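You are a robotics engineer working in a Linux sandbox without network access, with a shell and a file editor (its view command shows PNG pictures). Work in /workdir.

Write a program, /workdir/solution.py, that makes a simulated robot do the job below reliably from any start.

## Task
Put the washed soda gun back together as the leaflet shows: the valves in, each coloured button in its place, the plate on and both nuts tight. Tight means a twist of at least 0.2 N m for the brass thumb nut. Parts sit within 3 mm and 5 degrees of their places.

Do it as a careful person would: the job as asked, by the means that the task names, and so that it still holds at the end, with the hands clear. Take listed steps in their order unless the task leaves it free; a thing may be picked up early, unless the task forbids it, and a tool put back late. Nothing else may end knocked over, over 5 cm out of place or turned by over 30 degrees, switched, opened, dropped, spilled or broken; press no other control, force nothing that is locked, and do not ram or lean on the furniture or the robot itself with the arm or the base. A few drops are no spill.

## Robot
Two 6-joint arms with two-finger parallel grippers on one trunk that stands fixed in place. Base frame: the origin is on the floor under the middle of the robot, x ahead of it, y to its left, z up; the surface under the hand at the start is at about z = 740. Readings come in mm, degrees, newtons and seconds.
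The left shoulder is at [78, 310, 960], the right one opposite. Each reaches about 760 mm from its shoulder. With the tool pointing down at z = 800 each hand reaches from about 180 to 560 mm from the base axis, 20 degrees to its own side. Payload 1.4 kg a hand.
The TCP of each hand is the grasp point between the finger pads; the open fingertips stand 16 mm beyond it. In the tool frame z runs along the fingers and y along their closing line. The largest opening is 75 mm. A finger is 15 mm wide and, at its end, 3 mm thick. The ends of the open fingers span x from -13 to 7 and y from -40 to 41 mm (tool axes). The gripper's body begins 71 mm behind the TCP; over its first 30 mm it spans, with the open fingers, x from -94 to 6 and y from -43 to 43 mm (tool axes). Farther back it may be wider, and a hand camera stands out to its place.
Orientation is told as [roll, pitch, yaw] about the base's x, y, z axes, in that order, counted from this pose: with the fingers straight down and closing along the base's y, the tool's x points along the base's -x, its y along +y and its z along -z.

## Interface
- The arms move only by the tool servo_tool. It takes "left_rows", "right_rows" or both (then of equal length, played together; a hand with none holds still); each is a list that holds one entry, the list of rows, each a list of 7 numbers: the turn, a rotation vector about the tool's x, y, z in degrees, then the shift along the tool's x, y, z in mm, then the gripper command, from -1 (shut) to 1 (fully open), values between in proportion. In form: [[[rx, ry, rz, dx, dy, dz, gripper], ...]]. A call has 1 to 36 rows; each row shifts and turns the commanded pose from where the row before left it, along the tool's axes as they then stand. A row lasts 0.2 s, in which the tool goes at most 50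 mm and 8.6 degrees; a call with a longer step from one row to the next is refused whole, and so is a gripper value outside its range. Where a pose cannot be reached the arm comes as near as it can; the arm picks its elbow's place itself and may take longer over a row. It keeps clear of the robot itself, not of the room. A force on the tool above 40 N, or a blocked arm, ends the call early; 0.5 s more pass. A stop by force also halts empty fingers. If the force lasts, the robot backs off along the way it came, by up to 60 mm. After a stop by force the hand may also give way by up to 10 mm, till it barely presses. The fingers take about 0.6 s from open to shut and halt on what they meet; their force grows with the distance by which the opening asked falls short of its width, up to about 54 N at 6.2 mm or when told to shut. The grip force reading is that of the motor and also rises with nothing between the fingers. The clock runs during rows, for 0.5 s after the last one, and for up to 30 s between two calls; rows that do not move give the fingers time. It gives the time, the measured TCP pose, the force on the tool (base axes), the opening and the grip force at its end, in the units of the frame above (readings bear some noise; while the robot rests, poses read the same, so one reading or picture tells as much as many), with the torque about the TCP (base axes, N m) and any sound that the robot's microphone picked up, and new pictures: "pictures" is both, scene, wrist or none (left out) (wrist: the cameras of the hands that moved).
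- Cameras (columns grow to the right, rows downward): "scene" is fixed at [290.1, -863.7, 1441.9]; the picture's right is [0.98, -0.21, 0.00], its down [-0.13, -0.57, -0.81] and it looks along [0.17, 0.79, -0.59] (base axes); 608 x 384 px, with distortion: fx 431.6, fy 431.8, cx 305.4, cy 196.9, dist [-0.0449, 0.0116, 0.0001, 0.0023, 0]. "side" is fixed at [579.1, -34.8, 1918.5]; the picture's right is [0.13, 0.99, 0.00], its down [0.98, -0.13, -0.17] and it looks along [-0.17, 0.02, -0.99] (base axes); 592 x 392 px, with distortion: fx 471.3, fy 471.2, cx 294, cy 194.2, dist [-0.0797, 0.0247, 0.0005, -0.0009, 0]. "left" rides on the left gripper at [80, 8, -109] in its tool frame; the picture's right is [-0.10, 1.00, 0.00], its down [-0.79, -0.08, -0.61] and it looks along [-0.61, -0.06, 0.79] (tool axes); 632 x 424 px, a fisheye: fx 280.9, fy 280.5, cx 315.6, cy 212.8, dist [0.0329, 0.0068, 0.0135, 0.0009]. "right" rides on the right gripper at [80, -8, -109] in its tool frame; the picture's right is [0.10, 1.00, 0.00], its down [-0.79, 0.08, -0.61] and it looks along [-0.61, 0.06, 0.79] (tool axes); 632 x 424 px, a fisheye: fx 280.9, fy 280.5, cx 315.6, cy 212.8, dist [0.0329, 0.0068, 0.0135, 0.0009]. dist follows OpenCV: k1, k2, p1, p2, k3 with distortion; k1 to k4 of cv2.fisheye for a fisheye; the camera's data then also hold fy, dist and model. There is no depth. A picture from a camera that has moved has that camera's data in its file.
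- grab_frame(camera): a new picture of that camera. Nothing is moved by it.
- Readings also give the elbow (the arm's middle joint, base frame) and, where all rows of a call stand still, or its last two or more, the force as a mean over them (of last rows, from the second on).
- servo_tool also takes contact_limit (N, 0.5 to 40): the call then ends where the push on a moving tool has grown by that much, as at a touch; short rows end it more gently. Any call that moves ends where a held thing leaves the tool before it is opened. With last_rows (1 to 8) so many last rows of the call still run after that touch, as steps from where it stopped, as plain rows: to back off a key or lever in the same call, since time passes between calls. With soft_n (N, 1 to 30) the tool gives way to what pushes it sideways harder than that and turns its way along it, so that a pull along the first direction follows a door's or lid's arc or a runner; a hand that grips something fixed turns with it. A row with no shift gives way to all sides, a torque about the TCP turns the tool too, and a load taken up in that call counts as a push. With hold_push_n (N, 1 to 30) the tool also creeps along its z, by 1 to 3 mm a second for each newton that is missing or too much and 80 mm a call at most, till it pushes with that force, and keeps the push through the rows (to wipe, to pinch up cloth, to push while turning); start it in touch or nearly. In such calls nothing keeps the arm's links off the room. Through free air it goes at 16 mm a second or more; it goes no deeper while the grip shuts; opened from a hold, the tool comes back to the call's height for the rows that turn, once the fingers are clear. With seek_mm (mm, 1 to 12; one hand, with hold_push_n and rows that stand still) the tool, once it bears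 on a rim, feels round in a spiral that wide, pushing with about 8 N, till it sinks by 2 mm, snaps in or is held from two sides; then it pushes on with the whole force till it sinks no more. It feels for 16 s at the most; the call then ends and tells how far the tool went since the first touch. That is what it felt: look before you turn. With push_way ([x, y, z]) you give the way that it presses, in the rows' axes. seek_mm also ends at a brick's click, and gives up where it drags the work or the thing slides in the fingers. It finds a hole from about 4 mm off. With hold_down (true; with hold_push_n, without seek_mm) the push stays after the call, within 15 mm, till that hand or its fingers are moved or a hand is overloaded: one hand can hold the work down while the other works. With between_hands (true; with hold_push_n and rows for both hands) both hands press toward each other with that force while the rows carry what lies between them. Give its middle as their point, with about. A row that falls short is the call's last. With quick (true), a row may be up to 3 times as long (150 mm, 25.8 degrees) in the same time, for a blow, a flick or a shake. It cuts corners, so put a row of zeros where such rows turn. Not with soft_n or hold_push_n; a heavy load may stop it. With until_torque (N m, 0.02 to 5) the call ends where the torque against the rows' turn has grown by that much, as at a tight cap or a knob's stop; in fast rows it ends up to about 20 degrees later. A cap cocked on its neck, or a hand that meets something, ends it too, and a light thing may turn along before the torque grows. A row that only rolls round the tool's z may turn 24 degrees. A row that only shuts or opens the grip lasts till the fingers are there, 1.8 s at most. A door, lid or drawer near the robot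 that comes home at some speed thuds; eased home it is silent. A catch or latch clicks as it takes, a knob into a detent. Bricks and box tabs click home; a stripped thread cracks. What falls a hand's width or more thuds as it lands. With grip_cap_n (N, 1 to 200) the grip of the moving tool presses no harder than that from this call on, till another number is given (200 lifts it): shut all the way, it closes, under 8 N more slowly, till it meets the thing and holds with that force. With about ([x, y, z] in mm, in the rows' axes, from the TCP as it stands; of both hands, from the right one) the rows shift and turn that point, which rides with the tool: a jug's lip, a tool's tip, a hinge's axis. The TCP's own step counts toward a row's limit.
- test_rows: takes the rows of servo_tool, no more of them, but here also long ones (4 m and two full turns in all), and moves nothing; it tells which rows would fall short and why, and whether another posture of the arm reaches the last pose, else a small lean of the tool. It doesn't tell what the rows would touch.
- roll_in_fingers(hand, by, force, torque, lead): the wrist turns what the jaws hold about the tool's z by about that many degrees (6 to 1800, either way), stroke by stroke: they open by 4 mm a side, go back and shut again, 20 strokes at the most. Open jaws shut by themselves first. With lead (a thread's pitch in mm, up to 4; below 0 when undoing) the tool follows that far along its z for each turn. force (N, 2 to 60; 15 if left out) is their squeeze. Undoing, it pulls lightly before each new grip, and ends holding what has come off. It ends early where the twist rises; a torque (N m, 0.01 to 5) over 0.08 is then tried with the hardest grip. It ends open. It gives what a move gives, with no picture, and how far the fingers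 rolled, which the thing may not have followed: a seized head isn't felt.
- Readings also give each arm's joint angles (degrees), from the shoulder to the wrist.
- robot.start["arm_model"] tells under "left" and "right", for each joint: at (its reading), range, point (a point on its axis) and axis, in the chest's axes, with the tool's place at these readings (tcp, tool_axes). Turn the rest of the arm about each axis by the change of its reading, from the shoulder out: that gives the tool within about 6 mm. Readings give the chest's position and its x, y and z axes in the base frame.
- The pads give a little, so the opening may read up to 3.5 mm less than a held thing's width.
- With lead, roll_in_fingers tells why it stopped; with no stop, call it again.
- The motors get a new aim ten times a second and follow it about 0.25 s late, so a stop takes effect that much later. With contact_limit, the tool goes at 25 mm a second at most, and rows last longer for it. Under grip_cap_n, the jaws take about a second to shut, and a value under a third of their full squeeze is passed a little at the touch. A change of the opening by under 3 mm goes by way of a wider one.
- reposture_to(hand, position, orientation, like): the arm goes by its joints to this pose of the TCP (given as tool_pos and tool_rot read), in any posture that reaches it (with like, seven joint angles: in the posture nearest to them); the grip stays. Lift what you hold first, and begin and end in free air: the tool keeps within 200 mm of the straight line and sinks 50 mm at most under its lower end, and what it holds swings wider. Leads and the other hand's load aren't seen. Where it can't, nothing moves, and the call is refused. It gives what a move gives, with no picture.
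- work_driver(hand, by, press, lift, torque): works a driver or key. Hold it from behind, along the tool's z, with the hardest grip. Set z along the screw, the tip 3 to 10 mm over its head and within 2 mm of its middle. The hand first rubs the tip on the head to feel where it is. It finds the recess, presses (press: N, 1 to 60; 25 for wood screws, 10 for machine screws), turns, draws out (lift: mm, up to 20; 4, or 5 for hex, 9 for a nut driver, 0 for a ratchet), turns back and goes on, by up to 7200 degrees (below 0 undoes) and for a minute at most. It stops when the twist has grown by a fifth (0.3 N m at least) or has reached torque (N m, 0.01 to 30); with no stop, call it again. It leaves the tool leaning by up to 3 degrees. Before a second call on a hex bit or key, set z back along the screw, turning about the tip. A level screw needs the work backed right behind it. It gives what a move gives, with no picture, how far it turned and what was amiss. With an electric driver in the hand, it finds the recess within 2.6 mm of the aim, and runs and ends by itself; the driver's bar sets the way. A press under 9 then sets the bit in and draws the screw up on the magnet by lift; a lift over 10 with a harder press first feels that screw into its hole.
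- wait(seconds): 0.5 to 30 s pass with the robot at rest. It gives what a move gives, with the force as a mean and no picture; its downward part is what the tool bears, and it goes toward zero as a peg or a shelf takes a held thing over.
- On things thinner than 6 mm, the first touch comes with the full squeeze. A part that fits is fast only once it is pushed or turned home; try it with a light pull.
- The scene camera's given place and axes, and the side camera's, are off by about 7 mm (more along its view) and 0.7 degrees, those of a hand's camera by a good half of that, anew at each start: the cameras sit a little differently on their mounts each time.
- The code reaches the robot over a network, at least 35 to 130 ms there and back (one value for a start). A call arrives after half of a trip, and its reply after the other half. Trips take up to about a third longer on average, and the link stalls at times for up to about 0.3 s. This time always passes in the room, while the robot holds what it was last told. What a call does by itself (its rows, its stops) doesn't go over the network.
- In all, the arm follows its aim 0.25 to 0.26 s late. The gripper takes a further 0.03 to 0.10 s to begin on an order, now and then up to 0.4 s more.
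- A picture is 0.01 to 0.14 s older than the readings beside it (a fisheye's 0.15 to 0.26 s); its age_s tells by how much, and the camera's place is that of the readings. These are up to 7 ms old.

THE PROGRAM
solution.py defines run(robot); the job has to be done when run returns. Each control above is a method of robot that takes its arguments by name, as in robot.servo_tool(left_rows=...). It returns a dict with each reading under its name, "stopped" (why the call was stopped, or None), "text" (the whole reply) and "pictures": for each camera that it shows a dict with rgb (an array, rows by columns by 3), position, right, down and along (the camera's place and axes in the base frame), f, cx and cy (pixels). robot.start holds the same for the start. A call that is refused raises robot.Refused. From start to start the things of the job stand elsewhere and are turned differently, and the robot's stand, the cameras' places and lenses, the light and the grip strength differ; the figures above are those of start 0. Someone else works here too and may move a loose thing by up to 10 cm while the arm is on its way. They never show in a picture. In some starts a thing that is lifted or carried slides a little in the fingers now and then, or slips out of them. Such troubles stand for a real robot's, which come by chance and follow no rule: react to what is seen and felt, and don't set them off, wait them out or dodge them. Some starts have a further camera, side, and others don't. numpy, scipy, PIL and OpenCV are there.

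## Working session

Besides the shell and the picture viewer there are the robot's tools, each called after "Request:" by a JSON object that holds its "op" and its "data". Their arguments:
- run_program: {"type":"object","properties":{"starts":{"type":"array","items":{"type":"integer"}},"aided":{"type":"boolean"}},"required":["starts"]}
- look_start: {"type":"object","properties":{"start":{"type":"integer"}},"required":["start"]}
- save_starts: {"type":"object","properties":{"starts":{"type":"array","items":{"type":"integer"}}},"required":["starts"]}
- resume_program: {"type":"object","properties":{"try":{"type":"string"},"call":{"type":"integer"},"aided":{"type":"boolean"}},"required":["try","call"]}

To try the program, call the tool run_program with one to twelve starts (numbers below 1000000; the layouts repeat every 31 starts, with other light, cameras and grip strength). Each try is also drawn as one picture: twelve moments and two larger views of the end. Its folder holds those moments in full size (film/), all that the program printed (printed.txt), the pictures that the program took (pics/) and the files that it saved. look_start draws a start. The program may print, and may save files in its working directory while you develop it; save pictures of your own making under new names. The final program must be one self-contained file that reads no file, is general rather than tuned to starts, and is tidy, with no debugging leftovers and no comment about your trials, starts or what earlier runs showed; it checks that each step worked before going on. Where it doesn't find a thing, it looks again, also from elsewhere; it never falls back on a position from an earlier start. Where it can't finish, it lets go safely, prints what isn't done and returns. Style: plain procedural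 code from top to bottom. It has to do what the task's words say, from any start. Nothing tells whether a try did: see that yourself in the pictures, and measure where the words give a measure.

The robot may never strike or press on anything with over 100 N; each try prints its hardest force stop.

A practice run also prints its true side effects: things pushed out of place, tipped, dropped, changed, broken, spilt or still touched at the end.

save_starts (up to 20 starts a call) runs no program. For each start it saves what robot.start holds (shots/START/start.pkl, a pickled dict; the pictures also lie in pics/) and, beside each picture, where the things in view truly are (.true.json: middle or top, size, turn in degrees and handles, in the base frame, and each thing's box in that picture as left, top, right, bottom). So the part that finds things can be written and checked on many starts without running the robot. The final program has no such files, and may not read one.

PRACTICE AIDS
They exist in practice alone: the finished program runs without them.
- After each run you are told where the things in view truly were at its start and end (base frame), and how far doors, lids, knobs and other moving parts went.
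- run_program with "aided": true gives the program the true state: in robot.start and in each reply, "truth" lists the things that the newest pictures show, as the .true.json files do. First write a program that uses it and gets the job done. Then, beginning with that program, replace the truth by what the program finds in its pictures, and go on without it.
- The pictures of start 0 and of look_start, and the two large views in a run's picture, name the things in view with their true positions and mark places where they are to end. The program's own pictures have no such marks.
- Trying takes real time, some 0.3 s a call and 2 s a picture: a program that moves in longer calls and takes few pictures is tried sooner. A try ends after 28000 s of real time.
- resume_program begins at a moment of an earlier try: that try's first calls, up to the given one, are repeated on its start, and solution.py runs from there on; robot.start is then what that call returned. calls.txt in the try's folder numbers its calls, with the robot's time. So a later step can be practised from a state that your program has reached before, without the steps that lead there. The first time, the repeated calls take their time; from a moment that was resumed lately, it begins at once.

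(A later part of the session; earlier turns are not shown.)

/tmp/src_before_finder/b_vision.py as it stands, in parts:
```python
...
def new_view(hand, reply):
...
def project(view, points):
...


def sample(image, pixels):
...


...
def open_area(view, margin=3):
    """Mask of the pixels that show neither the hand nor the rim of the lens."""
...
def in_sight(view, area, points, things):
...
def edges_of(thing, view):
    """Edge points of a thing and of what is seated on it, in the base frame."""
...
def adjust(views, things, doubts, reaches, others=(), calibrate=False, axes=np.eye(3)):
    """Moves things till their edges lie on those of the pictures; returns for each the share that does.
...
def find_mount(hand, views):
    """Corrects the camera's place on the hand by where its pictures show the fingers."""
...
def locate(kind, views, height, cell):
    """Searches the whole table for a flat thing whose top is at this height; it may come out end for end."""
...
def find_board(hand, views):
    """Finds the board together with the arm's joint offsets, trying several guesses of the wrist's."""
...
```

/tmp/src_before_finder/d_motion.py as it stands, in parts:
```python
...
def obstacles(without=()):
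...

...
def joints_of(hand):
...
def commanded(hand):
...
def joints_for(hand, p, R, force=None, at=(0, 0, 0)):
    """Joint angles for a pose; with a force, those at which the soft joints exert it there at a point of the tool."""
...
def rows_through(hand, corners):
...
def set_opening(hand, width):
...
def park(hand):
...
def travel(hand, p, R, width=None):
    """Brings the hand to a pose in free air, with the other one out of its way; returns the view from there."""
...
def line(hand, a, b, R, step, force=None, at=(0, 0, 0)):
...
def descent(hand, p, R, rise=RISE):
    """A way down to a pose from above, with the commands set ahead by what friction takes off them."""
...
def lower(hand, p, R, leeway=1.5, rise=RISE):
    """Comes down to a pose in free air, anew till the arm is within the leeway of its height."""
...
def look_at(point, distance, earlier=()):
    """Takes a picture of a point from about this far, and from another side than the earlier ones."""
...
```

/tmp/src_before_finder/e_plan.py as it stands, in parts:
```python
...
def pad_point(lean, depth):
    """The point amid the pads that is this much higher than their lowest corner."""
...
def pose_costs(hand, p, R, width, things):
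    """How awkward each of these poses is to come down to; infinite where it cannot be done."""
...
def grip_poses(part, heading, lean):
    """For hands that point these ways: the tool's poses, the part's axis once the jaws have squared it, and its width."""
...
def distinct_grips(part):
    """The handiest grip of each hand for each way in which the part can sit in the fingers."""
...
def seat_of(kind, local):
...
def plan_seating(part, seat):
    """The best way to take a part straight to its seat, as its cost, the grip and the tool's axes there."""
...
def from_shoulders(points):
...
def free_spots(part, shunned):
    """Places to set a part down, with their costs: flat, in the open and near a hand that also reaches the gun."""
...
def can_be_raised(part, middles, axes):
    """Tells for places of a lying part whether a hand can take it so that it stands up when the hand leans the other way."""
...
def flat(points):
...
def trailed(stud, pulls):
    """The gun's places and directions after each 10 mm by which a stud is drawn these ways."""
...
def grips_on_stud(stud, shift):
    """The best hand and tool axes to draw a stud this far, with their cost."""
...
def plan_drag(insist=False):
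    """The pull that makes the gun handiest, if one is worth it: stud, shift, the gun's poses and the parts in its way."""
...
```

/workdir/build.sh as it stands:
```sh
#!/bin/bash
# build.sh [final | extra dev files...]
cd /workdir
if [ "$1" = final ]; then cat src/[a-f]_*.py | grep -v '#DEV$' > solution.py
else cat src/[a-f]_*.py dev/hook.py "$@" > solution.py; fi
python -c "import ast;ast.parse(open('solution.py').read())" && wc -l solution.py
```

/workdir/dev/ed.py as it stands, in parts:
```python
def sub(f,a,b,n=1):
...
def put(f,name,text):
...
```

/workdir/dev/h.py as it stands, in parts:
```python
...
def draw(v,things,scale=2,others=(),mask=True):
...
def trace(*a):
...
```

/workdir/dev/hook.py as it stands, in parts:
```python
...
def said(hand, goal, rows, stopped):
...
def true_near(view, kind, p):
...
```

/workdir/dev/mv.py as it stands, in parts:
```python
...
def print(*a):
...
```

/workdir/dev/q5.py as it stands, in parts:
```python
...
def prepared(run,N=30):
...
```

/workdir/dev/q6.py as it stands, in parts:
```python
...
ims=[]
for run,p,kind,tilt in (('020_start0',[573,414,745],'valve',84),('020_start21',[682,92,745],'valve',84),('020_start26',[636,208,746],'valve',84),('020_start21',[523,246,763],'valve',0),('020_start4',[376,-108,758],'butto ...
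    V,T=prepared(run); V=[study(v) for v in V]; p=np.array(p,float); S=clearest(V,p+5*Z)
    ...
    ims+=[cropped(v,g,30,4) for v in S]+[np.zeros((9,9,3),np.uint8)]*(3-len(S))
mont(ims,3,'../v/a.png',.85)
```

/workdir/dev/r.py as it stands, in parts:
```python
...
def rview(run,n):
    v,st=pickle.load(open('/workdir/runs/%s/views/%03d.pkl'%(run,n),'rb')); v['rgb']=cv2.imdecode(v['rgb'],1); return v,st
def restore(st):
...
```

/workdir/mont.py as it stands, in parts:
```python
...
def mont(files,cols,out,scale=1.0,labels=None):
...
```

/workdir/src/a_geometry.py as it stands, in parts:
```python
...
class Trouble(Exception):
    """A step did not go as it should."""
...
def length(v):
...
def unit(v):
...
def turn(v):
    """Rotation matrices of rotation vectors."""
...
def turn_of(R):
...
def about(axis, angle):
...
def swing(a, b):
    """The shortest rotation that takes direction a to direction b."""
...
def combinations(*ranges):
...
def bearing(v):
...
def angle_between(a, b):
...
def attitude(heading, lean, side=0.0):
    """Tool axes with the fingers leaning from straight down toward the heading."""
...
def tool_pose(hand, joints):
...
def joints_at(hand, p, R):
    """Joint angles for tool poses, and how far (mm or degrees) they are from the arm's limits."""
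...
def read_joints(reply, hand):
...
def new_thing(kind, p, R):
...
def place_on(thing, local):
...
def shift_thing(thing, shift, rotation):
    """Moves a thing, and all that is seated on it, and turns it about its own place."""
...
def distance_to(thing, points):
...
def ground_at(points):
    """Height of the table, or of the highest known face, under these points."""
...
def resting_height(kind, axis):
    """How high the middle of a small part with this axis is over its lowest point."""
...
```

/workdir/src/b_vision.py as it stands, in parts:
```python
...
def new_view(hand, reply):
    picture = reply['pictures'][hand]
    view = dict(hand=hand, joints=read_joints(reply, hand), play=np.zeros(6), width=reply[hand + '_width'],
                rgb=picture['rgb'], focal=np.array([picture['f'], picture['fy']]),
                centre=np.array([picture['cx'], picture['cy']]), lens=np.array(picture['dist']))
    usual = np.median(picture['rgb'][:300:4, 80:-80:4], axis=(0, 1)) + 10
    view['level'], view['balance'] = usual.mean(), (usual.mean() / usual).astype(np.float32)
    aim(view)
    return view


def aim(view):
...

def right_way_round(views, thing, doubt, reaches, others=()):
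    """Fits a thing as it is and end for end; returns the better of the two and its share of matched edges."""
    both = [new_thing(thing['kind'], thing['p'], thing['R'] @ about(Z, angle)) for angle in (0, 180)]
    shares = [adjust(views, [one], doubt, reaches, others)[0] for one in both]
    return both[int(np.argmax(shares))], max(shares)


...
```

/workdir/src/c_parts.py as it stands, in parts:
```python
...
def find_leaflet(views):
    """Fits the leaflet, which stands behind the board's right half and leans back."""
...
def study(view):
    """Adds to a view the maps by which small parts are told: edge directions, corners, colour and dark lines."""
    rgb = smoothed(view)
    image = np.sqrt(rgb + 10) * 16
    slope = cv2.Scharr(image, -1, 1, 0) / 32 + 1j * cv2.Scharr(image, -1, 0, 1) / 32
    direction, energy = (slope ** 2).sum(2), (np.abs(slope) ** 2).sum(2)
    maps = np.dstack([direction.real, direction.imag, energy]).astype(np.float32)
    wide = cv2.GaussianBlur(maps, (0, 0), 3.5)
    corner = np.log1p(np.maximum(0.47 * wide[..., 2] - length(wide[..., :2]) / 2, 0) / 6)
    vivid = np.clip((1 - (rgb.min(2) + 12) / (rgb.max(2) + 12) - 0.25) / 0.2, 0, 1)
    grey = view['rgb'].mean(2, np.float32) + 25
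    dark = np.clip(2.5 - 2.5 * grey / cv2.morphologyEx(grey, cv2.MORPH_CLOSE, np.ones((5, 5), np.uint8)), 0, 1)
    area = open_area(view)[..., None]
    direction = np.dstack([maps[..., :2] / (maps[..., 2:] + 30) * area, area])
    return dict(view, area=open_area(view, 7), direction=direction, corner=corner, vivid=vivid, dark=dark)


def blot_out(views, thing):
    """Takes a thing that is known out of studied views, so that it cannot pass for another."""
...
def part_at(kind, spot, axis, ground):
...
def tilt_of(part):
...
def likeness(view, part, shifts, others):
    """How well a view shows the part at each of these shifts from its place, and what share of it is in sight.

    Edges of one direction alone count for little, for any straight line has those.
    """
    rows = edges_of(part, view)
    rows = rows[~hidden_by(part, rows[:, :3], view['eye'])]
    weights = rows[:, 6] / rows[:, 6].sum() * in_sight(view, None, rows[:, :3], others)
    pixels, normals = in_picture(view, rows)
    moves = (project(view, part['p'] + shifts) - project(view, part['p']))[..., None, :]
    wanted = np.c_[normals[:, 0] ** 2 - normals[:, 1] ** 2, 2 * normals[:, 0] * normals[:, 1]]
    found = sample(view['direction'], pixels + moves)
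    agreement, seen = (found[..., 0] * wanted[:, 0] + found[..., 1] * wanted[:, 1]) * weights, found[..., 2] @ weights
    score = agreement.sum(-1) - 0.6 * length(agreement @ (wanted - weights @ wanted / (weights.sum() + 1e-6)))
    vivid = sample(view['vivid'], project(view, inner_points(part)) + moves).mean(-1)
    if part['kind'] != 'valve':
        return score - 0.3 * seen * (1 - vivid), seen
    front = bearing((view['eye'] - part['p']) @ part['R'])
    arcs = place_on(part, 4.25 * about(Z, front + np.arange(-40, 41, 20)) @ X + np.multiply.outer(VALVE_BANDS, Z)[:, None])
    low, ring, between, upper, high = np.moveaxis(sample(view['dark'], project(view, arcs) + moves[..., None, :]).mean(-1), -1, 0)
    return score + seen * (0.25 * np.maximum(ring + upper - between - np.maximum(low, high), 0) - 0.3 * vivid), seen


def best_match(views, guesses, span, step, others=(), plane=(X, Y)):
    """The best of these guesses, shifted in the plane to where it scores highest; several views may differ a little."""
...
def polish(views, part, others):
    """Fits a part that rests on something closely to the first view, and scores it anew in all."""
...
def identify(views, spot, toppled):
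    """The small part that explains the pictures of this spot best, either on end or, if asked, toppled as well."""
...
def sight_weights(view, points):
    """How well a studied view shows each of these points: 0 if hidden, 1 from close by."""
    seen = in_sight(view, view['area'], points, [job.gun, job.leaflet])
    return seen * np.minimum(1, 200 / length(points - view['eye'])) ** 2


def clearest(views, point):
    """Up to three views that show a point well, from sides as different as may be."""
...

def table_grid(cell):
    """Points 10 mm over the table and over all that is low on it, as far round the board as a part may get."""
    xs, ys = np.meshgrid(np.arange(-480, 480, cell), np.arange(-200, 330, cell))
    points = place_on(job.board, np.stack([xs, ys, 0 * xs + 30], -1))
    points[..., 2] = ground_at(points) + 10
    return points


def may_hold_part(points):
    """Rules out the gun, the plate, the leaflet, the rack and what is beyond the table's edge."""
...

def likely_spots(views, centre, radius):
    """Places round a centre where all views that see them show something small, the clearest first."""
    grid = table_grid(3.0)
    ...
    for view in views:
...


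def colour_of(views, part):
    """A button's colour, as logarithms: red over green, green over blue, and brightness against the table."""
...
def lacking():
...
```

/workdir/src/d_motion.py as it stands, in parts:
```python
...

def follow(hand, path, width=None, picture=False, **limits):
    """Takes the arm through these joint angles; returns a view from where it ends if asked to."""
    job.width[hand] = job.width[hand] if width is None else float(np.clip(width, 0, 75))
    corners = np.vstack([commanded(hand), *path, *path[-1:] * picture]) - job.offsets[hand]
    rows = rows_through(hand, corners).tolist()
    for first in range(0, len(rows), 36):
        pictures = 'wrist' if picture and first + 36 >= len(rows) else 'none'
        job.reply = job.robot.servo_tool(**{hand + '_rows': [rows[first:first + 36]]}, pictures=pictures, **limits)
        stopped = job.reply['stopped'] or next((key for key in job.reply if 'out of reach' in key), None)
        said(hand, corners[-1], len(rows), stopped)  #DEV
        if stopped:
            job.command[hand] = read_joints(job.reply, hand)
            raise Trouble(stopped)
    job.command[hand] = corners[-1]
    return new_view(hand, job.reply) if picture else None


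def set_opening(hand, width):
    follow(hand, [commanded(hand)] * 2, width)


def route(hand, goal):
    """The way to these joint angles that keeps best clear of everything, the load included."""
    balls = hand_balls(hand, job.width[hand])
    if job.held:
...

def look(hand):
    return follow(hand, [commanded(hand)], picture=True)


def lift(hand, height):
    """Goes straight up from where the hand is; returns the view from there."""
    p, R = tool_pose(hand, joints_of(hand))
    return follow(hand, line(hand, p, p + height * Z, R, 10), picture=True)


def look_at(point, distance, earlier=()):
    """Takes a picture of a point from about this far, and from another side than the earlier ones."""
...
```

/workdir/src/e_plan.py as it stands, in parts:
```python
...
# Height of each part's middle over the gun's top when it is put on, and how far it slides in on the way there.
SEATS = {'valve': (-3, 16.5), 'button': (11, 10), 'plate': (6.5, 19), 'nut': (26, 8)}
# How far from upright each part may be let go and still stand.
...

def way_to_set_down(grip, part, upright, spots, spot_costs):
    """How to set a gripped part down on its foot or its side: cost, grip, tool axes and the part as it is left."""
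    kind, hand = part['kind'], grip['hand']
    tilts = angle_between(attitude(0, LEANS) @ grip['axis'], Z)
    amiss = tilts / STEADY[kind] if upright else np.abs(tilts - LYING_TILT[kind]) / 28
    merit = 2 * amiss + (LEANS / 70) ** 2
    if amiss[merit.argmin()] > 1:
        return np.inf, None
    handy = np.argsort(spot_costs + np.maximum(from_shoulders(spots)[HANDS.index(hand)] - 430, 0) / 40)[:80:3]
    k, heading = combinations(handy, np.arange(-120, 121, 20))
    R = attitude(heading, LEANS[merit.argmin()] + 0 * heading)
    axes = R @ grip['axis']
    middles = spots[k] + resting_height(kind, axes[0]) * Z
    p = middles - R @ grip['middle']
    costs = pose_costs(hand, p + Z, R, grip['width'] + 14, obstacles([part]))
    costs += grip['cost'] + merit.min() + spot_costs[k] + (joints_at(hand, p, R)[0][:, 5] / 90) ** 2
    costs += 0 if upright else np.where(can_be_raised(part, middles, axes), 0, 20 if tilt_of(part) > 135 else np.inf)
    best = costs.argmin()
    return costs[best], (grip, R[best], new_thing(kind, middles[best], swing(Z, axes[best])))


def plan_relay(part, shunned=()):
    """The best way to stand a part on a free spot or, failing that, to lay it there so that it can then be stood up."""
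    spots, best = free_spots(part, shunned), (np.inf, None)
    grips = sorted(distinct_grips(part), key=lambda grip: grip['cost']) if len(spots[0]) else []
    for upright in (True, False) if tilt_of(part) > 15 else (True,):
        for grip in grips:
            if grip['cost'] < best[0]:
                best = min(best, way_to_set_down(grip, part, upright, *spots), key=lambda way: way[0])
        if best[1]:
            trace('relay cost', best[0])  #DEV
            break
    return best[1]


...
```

```bash
cd /workdir/dev; python - <<'E'
from ed import *
# ---- vision: area kept with the view
sub('b',"""    aim(view)
    return view
""","""    aim(view)
    view['area'] = open_area(view, 7)
    return view
""")
sub('c',"area=open_area(view, 7), direction","area=view['area'].copy(), direction")
sub('c',"How well a studied view shows","How well a view shows")
put('c','table_grid','''
def table_grid(cell, ceiling=30):
    """Points 10 mm over the table and all on it that is under the ceiling, as far round the board as a part may get."""
    xs, ys = np.meshgrid(np.arange(-480, 480, cell), np.arange(-200, 330, cell))
    points = place_on(job.board, np.stack([xs, ys, 0 * xs + ceiling], -1))
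    points[..., 2] = ground_at(points) + 10
    return points
''')
put('c','likely_spots','''
def likely_spots(views, centre, radius, ceiling=30):
    """Places round a centre where all studied views that see them show something small, the clearest first."""
    grid = table_grid(3.0, ceiling)
    coarse, total, count = grid[::2, ::2], 0, 0.15
    for view in views:
        weight = cv2.resize(sight_weights(view, coarse.reshape(-1, 3)).reshape(coarse.shape[:2]), grid.shape[1::-1])
        total, count = total + weight * sample(view['corner'], project(view, grid)), count + weight
    vote = (total / count * may_hold_part(grid) * (length((grid - centre)[..., :2]) < radius)).astype(np.float32)
    peaks = (vote == cv2.dilate(vote, np.ones((5, 5), np.uint8))) & (vote > 1.3) & (grid[..., 2] > BOARD + ceiling - 50)
    return list(grid[peaks][np.argsort(-vote[peaks])][:40])
''')
put('c','gather','''
def gather(views, centre, radius, least, ceiling=30):
    """Adds to the loose parts those that these views show round a place; returns the spots that stay unexplained."""
    views, spots = [study(view) for view in views], []
    for thing in job.loose + job.gun['riders']:
        blot_out(views, thing)
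    for toppled, enough in ((False, SURE), (True, least)):
        found, spots = [], likely_spots(views, centre, radius, ceiling) if lacking() else []
        for spot in spots:
            seen_from = clearest(views, spot)
            part = seen_from and all(distance_to(part, spot) > 5 for part in job.loose) and identify(seen_from, spot, toppled)
            part and trace('spot', toppled, spot.round(), len(seen_from), part['kind'], part['p'].round(), round(tilt_of(part)), part['score'])  #DEV
            if part and part['score'] > enough:
                found.append((dict(part, hue=colour_of(seen_from, part)), seen_from))
        for part, seen_from in sorted(found, key=lambda pair: -pair[0]['score']):
            if (part['kind'] in lacking() and all(length(part['p'] - one['p']) > 12 for one in job.loose + job.gun['riders'])
                    and best_match(seen_from, [part], 3, 0.75, [job.board, job.gun])['score'] > enough - 0.03):
                trace('FOUND', part['kind'], part['p'], 'tilt', tilt_of(part), bearing(part['R'][:, 2]), part['score'], part['hue'])  #DEV
                job.loose.append(part)
                blot_out(views, part)
    return [spot for spot in spots if all(distance_to(part, spot) > 10 for part in job.loose)]
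''')
# ---- motion
put('d','follow','''
def follow(hand, path, width=None, picture=False, **limits):
    """Takes the arm through these joint angles; returns a view from where it ends if asked to."""
    job.hand, job.width[hand] = hand, job.width[hand] if width is None else float(np.clip(width, 0, 75))
    corners = np.vstack([commanded(hand), *path, *path[-1:] * picture]) - job.offsets[hand]
    rows = rows_through(hand, corners).tolist()
    for first in range(0, len(rows), 36):
        pictures = 'wrist' if picture and first + 36 >= len(rows) else 'none'
        try:
            job.reply = job.robot.servo_tool(**{hand + '_rows': [rows[first:first + 36]]}, pictures=pictures, **limits)
            stopped = job.reply['stopped'] or next((key for key in job.reply if 'out of reach' in key), None)
        except job.robot.Refused as refusal:
            stopped = str(refusal)
        said(hand, corners[-1], len(rows), stopped)  #DEV
        if stopped:
            job.command[hand] = read_joints(job.reply, hand)
            raise Trouble(stopped)
    job.command[hand] = corners[-1]
    return new_view(hand, job.reply) if picture else None


def pose_of(hand):
    return dict(zip('pR', tool_pose(hand, joints_of(hand))))
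''')
put('d','look','''
def look(hand):
    """Eases the joints, so that none is about to slip, and takes a picture."""
    return follow(hand, [joints_of(hand)], picture=True)
''')
put('d','lift','''
def lift(hand, height):
    """Goes straight up from where the hand is; returns the view from there."""
    p, R = tool_pose(hand, joints_of(hand))
    path = line(hand, p, p + height * Z, R, 8)
    return follow(hand, [joints + PLAY * np.clip(path[-1] - joints_of(hand), -1, 1) for joints in path], picture=True)
''')
# ---- plan
put('e','way_to_set_down','''
def way_to_set_down(grip, part, upright, spots, spot_costs):
    """How to set a gripped part down on its foot or its side: the cost, the tool's axes and the place of the part."""
    kind, hand = part['kind'], grip['hand']
    tilts = angle_between(attitude(0, LEANS) @ grip['axis'], Z)
    amiss = tilts / STEADY[kind] if upright else np.abs(tilts - LYING_TILT.get(kind, np.inf)) / 28
    merit = 2 * amiss + (LEANS / 70) ** 2
    if amiss[merit.argmin()] > 1 or not len(spots):
        return np.inf, None, None
    handy = np.argsort(spot_costs + np.maximum(from_shoulders(spots)[HANDS.index(hand)] - 430, 0) / 40)[:80:3]
    k, heading = combinations(handy, np.arange(-120, 121, 20))
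    R = attitude(heading, LEANS[merit.argmin()] + 0 * heading)
    axes = R @ grip['axis']
    middles = spots[k] + resting_height(kind, axes[0]) * Z
    p = middles - R @ grip['middle']
    costs = pose_costs(hand, p + Z, R, grip['width'] + 14, obstacles([part]))
    costs += merit.min() + spot_costs[k] + (joints_at(hand, p, R)[0][:, 5] / 90) ** 2
    costs += 0 if upright else np.where(can_be_raised(part, middles, axes), 50, 70 if tilt_of(part) > 135 else np.inf)
    return costs.min(), R[costs.argmin()], middles[costs.argmin()]
''')
put('e','plan_relay','''
def plan_relay(part, shunned=()):
    """The best grip to stand a part on a free spot or, failing that, to lay it there so that it can then be stood up."""
    spots, best = free_spots(part, shunned), (np.inf, None)
    grips = sorted(distinct_grips(part), key=lambda grip: grip['cost'])
    for upright in (True, False) if tilt_of(part) > 15 else (True,):
        for grip in grips:
            if grip['cost'] + 50 * (not upright) < best[0]:
                best = min(best, (grip['cost'] + way_to_set_down(grip, part, upright, *spots)[0], grip), key=lambda way: way[0])
    return best[1]
''')
E
cat > ../src/f_steps.py <<'E'


# ---------------------------------------------------------------- getting to know the table

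# Where the left hand first looks from: x, y, z, heading, lean. The right hand does so mirrored.
SURVEY = [(290, 330, 980, 0, 5), (440, 330, 970, 0, 12), (450, 100, 970, -20, 12), (300, 100, 980, -20, 5)]
# Each colour as red over green, green over blue and brightness, all as logarithms.
HUES = {'blue': (-0.54, -0.46, -0.24), 'brown': (0.45, 0.26, -0.74), 'yellow': (0.22, 1.11, -0.37),
        'green': (-0.78, 0.60, -0.43), 'red': (1.18, 0.02, -0.18), 'orange': (0.64, 0.80, -0.06)}
EVERYWHERE = 1000


def begin(robot):
    job.robot, job.reply, job.hand, job.held, job.grip, job.gun, job.loose = robot, robot.start, 'left', None, None, None, []
    job.offsets, job.lag = {hand: np.zeros(6) for hand in HANDS}, {hand: np.zeros(6) for hand in HANDS}
    job.command, job.width, job.mount = {}, {}, {}
    for hand in HANDS:
        job.command[hand], job.width[hand] = read_joints(robot.start, hand), min(75, robot.start[hand + '_width'])
        (p, R), picture = tool_pose(hand, job.command[hand]), robot.start['pictures'][hand]
        axes = turn(turn_of(np.array([picture['right'], picture['down'], picture['along']]).T))
        job.mount[hand] = dict(p=(picture['position'] - p) @ R, R=R.T @ axes)


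def calibrate(views, reaches):
    doubts = [[30, 30, 0.1, 0.05, 0.05, 8], [5, 5, 0.5, 0.2, 0.2, 5], [5, 5, 2, 0.5, 0.5, 5]]
    shares = adjust(views, [job.board, job.plate, job.gun], doubts, reaches, calibrate=True)
    trace('calibrate', shares, 'gun', job.gun['p'], bearing(job.gun['R'][:, 0]), job.offsets)  #DEV


def survey():
    """Looks the table over with both hands, finds everything on it and calibrates arms and cameras on the large things."""
    views, boards = [], []
    follow('right', [PARKED['right']])
    for hand, side in zip(HANDS, (1, -1)):
        own = [follow(hand, [joints_for(hand, np.array([x, side * y, z]), attitude(side * heading, lean))], 8, picture=True)
               for x, y, z, heading, lean in SURVEY]
        follow(hand, [PARKED[hand]])
        find_mount(hand, own + [new_view(hand, job.robot.start)])
        boards.append(find_board(hand, own))
        views += own
    job.board = max(boards, key=lambda found: found[1])[0]
    adjust(views, [job.board], [30, 30, 0.1, 0.05, 0.05, 8], (20, 14, 10, 7, 5, 4, 3), calibrate=True)
    job.plate, job.gun = locate('plate', views, BOARD + 14, 2.5), locate('gun', views, GUN_TOP, 2.0)
    fit_gun(views, [])
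    calibrate(views, (4, 3, 2, 2, 1.5))
    job.leaflet, job.loose = find_leaflet(views), [job.plate]
    look_round(views, likely_spots([study(view) for view in views], job.board['p'], EVERYWHERE), job.board['p'], EVERYWHERE, 12)
    calibrate(views, (14, 10, 7, 5, 4, 3, 2, 2, 1.5))
    fit_gun(views, [])
    calibrate(views, (5, 4, 3, 2, 2, 1.5))
    find_parts(views, job.board['p'], EVERYWHERE)


def fit_gun(views, guesses):
    """Fits the gun, with all that is on it, from where it was and from these guesses, each also end for end."""
    fitted, shares = [], []
    for guess in [job.gun] + guesses:
        for angle in (0, 180):
            fitted.append(dict(job.gun, riders=[dict(rider) for rider in job.gun['riders']]))
            shift_thing(fitted[-1], guess['p'] - job.gun['p'], guess['R'] @ about(Z, angle) @ job.gun['R'].T)
            shares.append(adjust(views, fitted[-1:], [8, 8, 2, 0.7, 0.7, 6], (12, 8, 5, 3, 2))[0])
    best = fitted[int(np.argmax(shares))]
    shift_thing(job.gun, best['p'] - job.gun['p'], best['R'] @ job.gun['R'].T)
    trace('fit gun', np.array(shares), job.gun['p'], bearing(job.gun['R'][:, 0]), true_near(views[-1], 'gun', job.gun['p']))  #DEV


def look_round(views, spots, centre, radius, count):
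    """Adds close views of what has been seen least round a place, above all of these spots."""
    grid = table_grid(30.0).reshape(-1, 3)
    grid = grid[(length((grid - centre)[:, :2]) < radius) & may_hold_part(grid)]
    points = np.vstack([grid, *spots])
    worth = np.r_[0.15 * np.exp(-distance_to(job.board, grid) / 50), 8 / (8 + np.arange(len(spots)))]
    apart = length(points[:, None] - points)
    seen = sum((sight_weights(view, points) ** 2 for view in views), 0 * worth)
    for _ in range(count if len(points) else 0):
        need = worth * np.exp(-2 * seen)
        k = (need * (np.exp(-(apart / 90) ** 2) @ need)).argmax()
        view = look_at(points[k], 185, [view for view in views if sight_weights(view, points[k:k + 1])[0] > 0.5])
        trace('look round', points[k], need[k], view and (view['hand'], length(view['eye'] - points[k])))  #DEV
        seen += 0.5 * np.exp(-(apart[k] / 40) ** 2) + (sight_weights(view, points) ** 2 if view else 0)
        views += [view] if view else []


def find_parts(views, centre, radius):
    """Finds the lacking parts round a place; while any still lack, it looks again and is content with less."""
    for least in (0.45, 0.4, 0.33):
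        spots = gather(views, centre, radius, least)
        if not lacking():
            return
        look_round(views, spots, centre, radius, 4)
    gather(views, centre, radius, FAINT)
    gather(views, job.gun['p'], 130, 0.4, GUN_TOP + 15 - BOARD)


def looks_at(point, distance):
    views = []
    for _ in range(2):
        views += filter(None, [look_at(point, distance, views)])
    if not views:
        raise Trouble('there is no good place to look from')
    return views


def refind_gun():
    views = looks_at(job.gun['p'] + 30 * Z, 210)
    fit_gun(views, [locate('gun', views, GUN_TOP, 2.0)])


def refind_plate():
    views = looks_at(job.plate['p'] + 10 * Z, 260)
    guesses = [locate('plate', views, top, 2.5) for top in (BOARD + 14, BOARD + 5, TABLE + 5)]
    shares = [adjust(views, [guess], [5, 5, 3, 4, 4, 5], (7, 5, 3, 2, 1.5), [job.gun])[0] for guess in guesses]
    job.plate.update(guesses[int(np.argmax(shares))])
    trace('refind plate', shares, job.plate['p'], tilt_of(job.plate))  #DEV


def loose(kind):
    return [part for part in job.loose if part['kind'] == kind]


def forget(part):
    job.loose = [one for one in job.loose if one is not part]


def button_of(colour):
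    """The loose button that has this colour, if all loose buttons get the open colours that suit them best."""
    colours, buttons = COLOURS[COLOURS.index(colour):], loose('button')
    misfit = np.array([[length((part['hue'] - HUES[name]) / [0.1, 0.12, 0.35]) for part in buttons] for name in colours])
    rows, columns = linear_sum_assignment(misfit.reshape(len(colours), -1) ** 2)
    return [buttons[k] for row, k in zip(rows, columns) if row == 0 and (len(buttons) == len(colours) or misfit[row, k] < 2.5)]


# ---------------------------------------------------------------- keeping things in sight

def sight_part(view, part, span):
    """Fits a resting part in a close view; raises Trouble if it is gone or not as the plan took it to be."""
    if part is job.plate:
        fitted = dict(part)
        share = adjust([view], [fitted], [span, span, 1, 0.5, 0.5, 3], (1.5 * span, span, 4, 2.5, 1.5), obstacles([part]))[0]
        trace('plate', fitted['p'], share, true_near(view, 'plate', part['p']))  #DEV
        if share < 0.4:
            raise Trouble('the plate is not where it was')
        return part.update(fitted)
    views, others, axis = [study(view)], [job.board, job.gun], part['R'][:, 2]
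    for other in job.loose:
        if 0 < length(other['p'] - part['p']) < 60 and other is not job.plate:
            blot_out(views, other)
    turns = np.arange(-4 * span, 4 * span + 1, span) if 15 < tilt_of(part) < 165 else [0]
    found = polish(views, best_match(views, [dict(part, R=about(Z, a) @ part['R']) for a in turns], span, 1, others), others)
    reverse = best_match(views, [dict(found, R=swing(Z, -found['R'][:, 2]))], 5, 1, others)
    trace('sight', found['kind'], found['p'], 'moved', found['p'] - part['p'], 'tilt', tilt_of(found), found['score'], 'reverse', reverse['score'], true_near(view, part['kind'], part['p']))  #DEV
    if found['score'] < max(FAINT, reverse['score'] - 0.03):
        raise Trouble('a %s is not as it was' % part['kind'])
    part.update(found)


def sight_gun(view):
    was = job.gun['p']  #DEV
    share = adjust([view], [job.gun], [4, 4, 2, 0.7, 0.7, 2], (10, 7, 4, 2.5, 2, 1.5), [job.held] if job.held else [])[0]
    trace('gun', job.gun['p'], 'moved', job.gun['p'] - was, 'tilt', tilt_of(job.gun), share)  #DEV
    if share < 0.25:
        raise Trouble('the gun is not where it was')


def carry_with(pose):
    job.held.update(p=place_on(pose, job.grip['p']), R=pose['R'] @ job.grip['R'])


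def note_grip(pose):
    job.grip.update(p=(job.held['p'] - pose['p']) @ pose['R'], R=pose['R'].T @ job.held['R'])


def sight_held(view):
    """Fits the part in the fingers. A picture does not tell its distance, so a part that has slid is taken to have sunk."""
    part, across = job.held, view['R'][:, 1]
    was = job.grip['p']  #DEV
    if view['width'] < 4:
        raise Trouble('the %s has left the fingers' % part['kind'])
    carry_with(view)
    if part is job.plate:
        share = adjust([view], [part], [3, 1, 3, 1, 4, 1], (10, 6, 4, 2.5, 1.5), [job.gun], axes=view['R'])[0]
    else:
        views, plane = [study(view)], (unit(np.cross(across, part['p'] - view['eye'])), 0.1 * across)
        here = best_match(views, [part], 1, 0.5, plane=plane)
        way = Z if 'seen' in job.grip else plane[0]
        moved = best_match(views, [dict(part, R=about(across, a) @ part['R']) for a in (0, -10, 10, -20, 20, -35, 35)],
                           9, 0.6, plane=(way, plane[1]))
        trace('held scores', here['score'], moved['score'], length(moved['p'] - part['p']), length(turn_of(moved['R'] @ part['R'].T)))  #DEV
        part.update(moved if moved['score'] > here['score'] + 0.12 else here)
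        adjust([view], [part], [0.5, 0.3, 0.5, 0.7, 1.5, 0.7], (2, 1.5), [job.gun], axes=view['R'])
        share = part['score']
    job.grip['seen'] = True
    note_grip(view)
    trace('held', job.grip['p'], 'axis', job.grip['R'][:, 2], 'moved', job.grip['p'] - was, share, 'at', part['p'], true_near(view, part['kind'], part['p']))  #DEV
    if share < 0.2:
        raise Trouble('the %s is not seen well in the fingers' % part['kind'])


# ---------------------------------------------------------------- handling

def centre_jaws(hand, shift):
    """Moves the jaws sideways by rolling the wrist, which alone of the joints follows small steps."""
    goal = joints_of(hand)[5] + shift / np.radians(WRIST_TO_TCP[0])
    for _ in range(3):
        short = goal - joints_of(hand)[5]
        if abs(short) < 0.4:
            break
        follow(hand, [np.r_[commanded(hand)[:5], goal + np.sign(short) * PLAY[5]]])


def shut_on(hand, width):
    set_opening(hand, 0)
    if not width - 4.5 < job.reply[hand + '_width'] < width + 3:
        raise Trouble('the fingers did not shut on the thing as they should')


def take(part, grip):
    """Grips a loose part and lifts it."""
    hand, facing = grip['hand'], 0 if part is job.plate else 2
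    offset = grip['heading'] - bearing(part['R'][:, facing])
    sight_part(travel(hand, grip['p'] + 40 * Z, grip['R'], grip['opening']), part, 12)
    for _ in range(4):
        heading = offset + bearing(part['R'][:, facing]) if part is job.plate or 15 < tilt_of(part) < 165 else grip['heading']
        p, R, axis, width = grip_poses(part, heading, grip['lean'])
        lower(hand, p, R)
        view = look(hand)
        sight_part(view, part, 5)
        miss = grip_poses(part, heading, grip['lean'])[0] - view['p']
        trace('take miss', miss)  #DEV
        if abs(miss[2]) < 2 and length(miss[:2]) < 3:
            break
    centre_jaws(hand, miss @ view['R'][:, 1])
    shut_on(hand, width)
    forget(part)
    pose, sign = pose_of(hand), np.sign(part['R'][:, 1] @ R[:, 1])
    R = np.array([np.cross(sign * Y, axis), sign * Y, axis]).T if part is job.plate else swing(Z, axis)
    job.held, job.grip = part, dict(hand=hand, p=(part['p'] - pose['p']) @ pose['R'] * [1, 0, 1], R=R, width=width,
                                    origin=(pose['R'], part['p']))
    sight_held(lift(hand, 35))


def let_go(gap):
    """Opens the fingers this far on each side and lifts the hand off; returns the view from there."""
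    hand, width = job.grip['hand'], job.grip['width']
    job.held = job.grip = None
    follow(hand, [joints_of(hand)] * 2, width + 2 * gap)
    return lift(hand, 35)


def set_down(shunned=()):
    """Sets the held part down on a free spot, upright if it can be, or else where it was taken from."""
    part, hand = job.held, job.grip['hand']
    grip, spots = dict(job.grip, axis=job.grip['R'][:, 2], middle=job.grip['p']), free_spots(part, shunned)
    cost, R, place = min((way_to_set_down(grip, part, upright, *spots) for upright in (True, False)), key=lambda way: way[0])
    R, place = (R, place) if cost < np.inf else job.grip['origin']
    trace('set down', cost, place, angle_between(R @ grip['axis'], Z))  #DEV
    travel(hand, place - R @ job.grip['p'] + 45 * Z, R)
    axis = R @ job.grip['R'][:, 2]
    if angle_between(axis, Z) < STEADY[part['kind']] + 3:
        R, axis = swing(axis, Z) @ R, Z
    p = np.r_[place[:2], ground_at(place) + resting_height(part['kind'], axis)] - R @ job.grip['p']
    lower(hand, p + 8 * Z, R, 2.5)
    follow(hand, descent(hand, p - 3.5 * Z, R))
    carry_with(pose_of(hand))
    if part is not job.plate:
        rests = Z if angle_between(axis, Z) < 25 else about(Z, bearing(axis)) @ about(Y, LYING_TILT[part['kind']]) @ Z
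        part.update(part_at(part['kind'], part['p'], rests, ground_at(place)))
    job.loose.append(part)
    sight_part(let_go(7), part, 12)


def relay(part, shunned=()):
    """Brings a part to where it is handier."""
    grip = plan_relay(part, shunned)
    if not grip:
        raise Trouble('a %s is out of reach' % part['kind'])
    trace('RELAY', part['kind'], part['p'], tilt_of(part), grip['hand'], grip['heading'], grip['lean'])  #DEV
    take(part, grip)
    set_down(shunned)


def squared_to(seat, R):
    """Tool axes near these with which the held part stands as it must on its seat."""
    R = swing(R @ job.grip['R'][:, 2], seat['R'][:, 2]) @ R
    twist = (bearing(R @ job.grip['R'][:, 0] @ seat['R']) + 90) % 180 - 90 if job.held is job.plate else 0
    return about(seat['R'][:, 2], -twist) @ R


def foot_from_seat(view, local):
    """Fits gun and held part in a view; returns how far the part's foot is from where it belongs."""
    sight_gun(view)
    sight_held(view)
    seat, foot = seat_of(job.held['kind'], local), SOLIDS[job.held['kind']][0, 2] * Z
    return place_on(job.held, foot) - place_on(seat, foot)


def press_home(home, R, local):
    """Pushes the held part on to its seat, gently at first; returns the last view and what is left of its way."""
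    hand, left = job.grip['hand'], np.inf
    for force in (3, 7):
        path = line(hand, np.r_[home[:2], pose_of(hand)['p'][2]], home, R, 4)
        follow(hand, path + [joints_for(hand, home, R, -push * Z) for push in (force / 2, force, force)])
        view = look(hand)
        off = foot_from_seat(view, local)
        trace('home', force, off @ job.gun['R'])  #DEV
        if off[2] < 2.5:
            break
    return view, off


def put_on(local, R):
    """Slides the held part onto its seat, aiming anew by the pictures whenever it lands on the rim."""
    hand, part = job.grip['hand'], job.held
    kind, depth, foot = part['kind'], SEATS[part['kind']][1], SOLIDS[part['kind']][0, 2] * Z
    foot_from_seat(travel(hand, seat_of(kind, local)['p'] - R @ job.grip['p'] + (depth + 28) * Z, R), local)
    R = squared_to(seat_of(kind, local), R)
    if pose_costs(hand, (seat_of(kind, local)['p'] - R @ job.grip['p'] + 4 * Z)[None], R[None], 0, [ROBOT])[0] == np.inf:
        raise Trouble('the %s sits badly in the fingers' % kind)
    aim = seat_of(kind, local)['p'] + depth * Z - R @ job.grip['p']
    lower(hand, aim + 7 * Z, R, 2.5)
    view = look(hand)
    off = foot_from_seat(view, local)
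    aim = aim - off + (depth + 7) * Z
    trace('put start', off @ job.gun['R'], 'over entry', off[2] - depth)  #DEV
    for dither in (0, 0, 0, 0.8, -0.8, 0, 1.5, -1.5, 0, 2.2, -2.2):
        turned = squared_to(seat_of(kind, local), view['R']) @ view['R'].T
        if part is job.plate or length(turn_of(turned)) > 3:
            aim, R = aim + (R - turned @ R) @ place_on(job.grip, foot), turned @ R
        outward = dither * unit((part['p'] - view['eye']) * [1, 1, 0])
        follow(hand, descent(hand, aim + outward - 8 * Z, R, RISE + 8))
        view = look(hand)
        off = foot_from_seat(view, local)
        trace('put', dither, 'off', off @ job.gun['R'], 'over entry', off[2] - depth, 'tilt', angle_between(part['R'][:, 2], job.gun['R'][:, 2]))  #DEV
        if off[2] < depth - 3:
            view, off = press_home(aim + outward - depth * Z, R, local)
            if off[2] < 2.5:
                break
        sight = unit(place_on(part, foot) - view['eye'])
        miss = off - sight * np.clip(off[2] - depth, -3, 3) / sight[2] - outward
        aim = aim - miss * [0.8, 0.8, 0] - max(0, off[2] - depth - 2) * Z
        lift(hand, 12)
    else:
        raise Trouble('the %s does not go on' % kind)
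    seat = seat_of(kind, local)
    view = let_go(2.5 if kind == 'button' else 5)
    part.update(p=seat['p'], R=seat['R'] @ about(Z, 0))
    job.gun['riders'].append(part)
    sight_gun(view)
    check = new_thing(kind, part['p'], part['R'])
    share = adjust([view], [check], [0.3, 0.3, 4, 1, 1, 1], (6, 4, 2.5, 1.5), [job.gun], axes=seat['R'])[0]
    score = kind != 'plate' and best_match([study(view)], [part], 1.5, 0.5, [job.gun], (Z, view['R'][:, 1]))['score']  #DEV
    trace('seated', (check['p'] - part['p']) @ seat['R'], share, score, true_near(view, kind, part['p']), true_near(view, 'gun', part['p']))  #DEV


def turn_round(hand, pivot, p, R, angles, rise=0):
    return [joints_for(hand, pivot + about(Z, a) @ (p - pivot) + rise * Z, about(Z, a) @ R) for a in angles]


def plan_strokes(nut):
    """The hand, lean and run of headings that turn a nut furthest in one stroke."""
    best, headings = (-np.inf,), np.arange(150, -151, -10.0)
    for hand in HANDS:
        for lean in (5, 10, 15, 20, 25, 30):
            R = attitude(headings, lean + 0 * headings)
            joints, room = joints_at(hand, nut['p'] + 5 * Z - R @ pad_point(np.array(lean), 9) + 15 * Z, R)
            fine = np.flatnonzero((room > 12) & (np.abs(joints[:, 5]) < 85))
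            for run in np.split(fine, np.flatnonzero(np.diff(fine) > 1) + 1):
                if len(run) > 2 and len(run) - lean / 5 > best[0]:
                    best = len(run) - lean / 5, hand, lean, headings[run]
    if len(best) == 1:
        raise Trouble('the nut is out of reach')
    return best[1:]


def screw_down(nut):
    """Turns a nut clockwise, stroke by stroke, till it holds against a twist well over the one that is asked for."""
    hand, lean, headings = plan_strokes(nut)
    R, turned, twist = attitude(headings[0], lean), 0, 0
    trace('strokes', hand, lean, headings[[0, -1]])  #DEV
    sight_gun(travel(hand, nut['p'] + 50 * Z, R, 38))
    while turned < 3600:
        p = nut['p'] + 5 * Z - R @ pad_point(np.array(lean), 9)
        lower(hand, p, R, 2.5, 20)
        shut_on(hand, 25)
        angles = np.arange(0, headings[-1] - headings[0] - 1, -7.5)
        try:
            follow(hand, turn_round(hand, nut['p'], p, R, angles), until_torque=0.2)
        except Trouble:
            done = (bearing(tool_pose(hand, joints_of(hand))[1][:, 1]) - bearing(R[:, 1]) + 270) % 360 - 270
            for angle in np.arange(done - 3, angles[-1] - 8, -3):
                follow(hand, turn_round(hand, nut['p'], p, R, [angle] * 2))
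                twist = 0.5 * twist + 0.5 * job.reply[hand + '_moment'][2]
                if twist > 0.36:
                    break
        here, now = tool_pose(hand, joints_of(hand))
        done = (bearing(now[:, 1]) - bearing(R[:, 1]) + 270) % 360 - 270
        turned, nut['p'] = turned - done, nut['p'] + done / 360 * Z * (turned < 2160)
        trace('stroke', done, 'turned', turned, 'twist', twist)  #DEV
        follow(hand, turn_round(hand, nut['p'], p, R, [done]))
        set_opening(hand, 38)
        if twist > 0.36:
            view = lift(hand, 40)
            trace('tight', true_near(view, 'nut', nut['p']))  #DEV
            return
        follow(hand, turn_round(hand, nut['p'], p, R, np.r_[done, np.arange(done, 0, 15)], 20))
    raise Trouble('the nut does not get tight')


def drag_gun(stud, shift):
    """Eases the gun up by a stud, within the hand's payload, and draws it along the table."""
    _, hand, (heading, lean) = grips_on_stud(stud, shift)
    R, pad = attitude(heading, lean), pad_point(lean, STUD_HOLD[1])
    sight_gun(travel(hand, place_on(job.gun, STUDS[stud] + STUD_HOLD[0] * Z) - R @ pad + 35 * Z, R, 22))
    p = place_on(job.gun, STUDS[stud] + STUD_HOLD[0] * Z) - R @ pad
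    lower(hand, p, R, 2)
    shut_on(hand, STUD_HOLD[2])
    force = 13 * Z + 4 * unit(shift)
    follow(hand, [joints_for(hand, p, R, share * force, pad) for share in np.linspace(0.1, 1, 8)] + line(hand, p, p + shift, R, 8, force, pad))
    here = np.r_[pose_of(hand)['p'][:2], p[2]]
    trace('dragged', here - p, 'of', shift)  #DEV
    follow(hand, [joints_for(hand, here, R, share * 13 * Z, pad) for share in np.linspace(1, 0, 8)])
    here = pose_of(hand)['p']
    follow(hand, [joints_for(hand, here, R)] * 2)
    set_opening(hand, 26)
    way = trailed(stud, flat(here - p)[None] / abs(flat(here - p)))[1][min(24, round(abs(flat(here - p)) / 10)), 0]
    axes = about(Z, np.angle(way, deg=True))
    shift_thing(job.gun, (here + R @ pad - axes @ STUDS[stud] - job.gun['p']) * [1, 1, 0], axes @ job.gun['R'].T)
    view = lift(hand, 40)
    trace('gun guess', job.gun['p'], bearing(job.gun['R'][:, 0]), true_near(view, 'gun', p))  #DEV
    refind_gun()


# ---------------------------------------------------------------- the job

def make_room():
    """Draws the gun to where both hands can work on it and it bars no part, first moving what is in its way."""
    for _ in range(16):
        plan = plan_drag()
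        if not plan:
            return
        stud, shift, poses, in_the_way = plan
        for part in in_the_way:
            relay(part, poses)
        drag_gun(stud, shift)


def fit(kind, local, colour=None):
    """Puts a part of this kind on its seat; a part that lies or is far off is first stood up nearby."""
    for _ in range(5):
        parts = button_of(colour) if colour else loose(kind)
        if not parts:
            raise Trouble('the %s is not in sight' % kind)
        part = min(parts, key=lambda part: from_shoulders(part['p']).min() + 3 * tilt_of(part))
        _, grip, R = plan_seating(part, seat_of(kind, local))
        if grip:
            trace('FIT', kind, colour, part['p'], grip['hand'], grip['heading'], grip['lean'])  #DEV
            take(part, grip)
            return put_on(local, R)
        relay(part)
    raise Trouble('the %s does not come to stand within reach' % kind)


def get_clear():
    """Lets go of what is not to be carried, raises the hand that moved last and sets down what it holds."""
    hand = job.hand
    if job.held and job.reply[hand + '_width'] < 4:
        job.loose += [job.plate] if job.held is job.plate else []
        job.plate['p'] = np.r_[job.plate['p'][:2] if job.held is not job.plate else pose_of(hand)['p'][:2], job.plate['p'][2]]
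        job.held = job.grip = None
    if not job.held and job.width[hand] == 0:
        set_opening(hand, job.reply[hand + '_width'] + 12)
    if pose_of(hand)['p'][2] < GUN_TOP + 50:
        lift(hand, 30)
    if job.held:
        set_down()


def recover():
    """After trouble, finds anew whatever may have moved round the place of it, and then all that still lacks."""
    place = pose_of(job.hand)['p'] * [1, 1, 0] + (BOARD + 10) * Z
    get_clear()
    refind_gun()
    if loose('plate') and length(job.plate['p'] - place) < 170:
        refind_plate()
    job.loose, views = [part for part in job.loose if part is job.plate or length((part['p'] - place)[:2]) > 110], []
    for radius, count in ((150, 4), (EVERYWHERE, 10)):
        if lacking():
            look_round(views, [place], place, radius, count)
            find_parts(views, place, radius)
    make_room()


def persist(name, step, *arguments):
    """Does a step, and after trouble puts things in order and tries again."""
    for attempt in range(6):
        try:
            if attempt:
                recover()
            return step(*arguments)
        except Trouble as trouble:
            print('%s: %s' % (name, trouble))
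    raise Trouble(name)


def run(robot):
    begin(robot)
    steps = [('making room', make_room)]
    steps += [('valve %d' % (k + 1), fit, 'valve', port) for k, port in enumerate(PORTS)]
    steps += [('%s button' % colour, fit, 'button', port, colour) for port, colour in zip(PORTS, COLOURS)]
    steps += [('plate', fit, 'plate', 0 * X)]
    for k, stud in enumerate(STUDS):
        steps += [('nut %d' % (k + 1), fit, 'nut', stud), ('tightening nut %d' % (k + 1), lambda: screw_down(job.gun['riders'][-1]))]
    try:
        survey()
        while steps:
            persist(*steps[0])
            del steps[0]
    except Trouble as trouble:
        print('gave up at: %s' % trouble)
    for step in (get_clear, lambda: park('left'), lambda: park('right')):
        try:
            step()
        except Trouble as trouble:
            print('while clearing the hands: %s' % trouble)
    print('not done: ' + ', '.join(step[0] for step in steps) if steps else 'done')
E
python - <<'E'
from ed import *
put('b','right_way_round','')
sub('e',"'button': (11, 10)","'button': (10, 8.5)")
E
cd ..; ./build.sh; python -m pyflakes solution.py 2>&1 | head
```

```text
1731 solution.py
python3.13: No module named pyflakes
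```

```bash
cd /workdir/dev; cat >> h.py <<'E'
def true_near(*a): return None
E
sed -i "s/v\['rgb'\]=cv2.imdecode(v\['rgb'\],1); return v,st/v['rgb']=cv2.imdecode(v['rgb'],1); v.setdefault('area',open_area(v,7)); return v,st/" r.py
cat > q7.py <<'E'
from q5 import *
ims=[]
for run in ('020_start0','020_start21','020_start4','020_start26','020_start29'):
    V,T=prepared(run); fit_gun(V[:8],[]); fit_gun(V,[]); 
    v=max(V,key=lambda v:in_sight(v,v['area'],edges_of(job.gun,v)[:,:3],[]).mean()/length(v['eye']-job.gun['p']))
    ims.append(draw(v,[job.gun],2,mask=False))
mont(ims[:4],2,'../v/a.png',.7)
E
rm -f ../v/a.png; python q7.py -v
```

```text
    fit gun [0.61 0.59] [492.02  93.9  838.66] -89.37 None
    fit gun [0.62 0.61] [491.9   93.91 838.91] -89.2 None
    fit gun [0.49 0.48] [586.44 -29.57 838.8 ] -87.25 None
    fit gun [0.51 0.49] [586.62 -29.35 838.65] -87.17 None
    fit gun [0.49 0.47] [591.96  29.46 838.48] -90.43 None
    fit gun [0.49 0.48] [591.88  29.22 838.65] -90.57 None
    fit gun [0.56 0.54] [501.08  82.91 838.55] -92.72 None
    fit gun [0.59 0.58] [501.19  82.94 838.55] -92.82 None
    fit gun [0.55 0.54] [ 558.23 -194.93  837.15] 121.6 None
    fit gun [0.51 0.5 ] [ 558.33 -194.93  837.23] 121.7 None
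```

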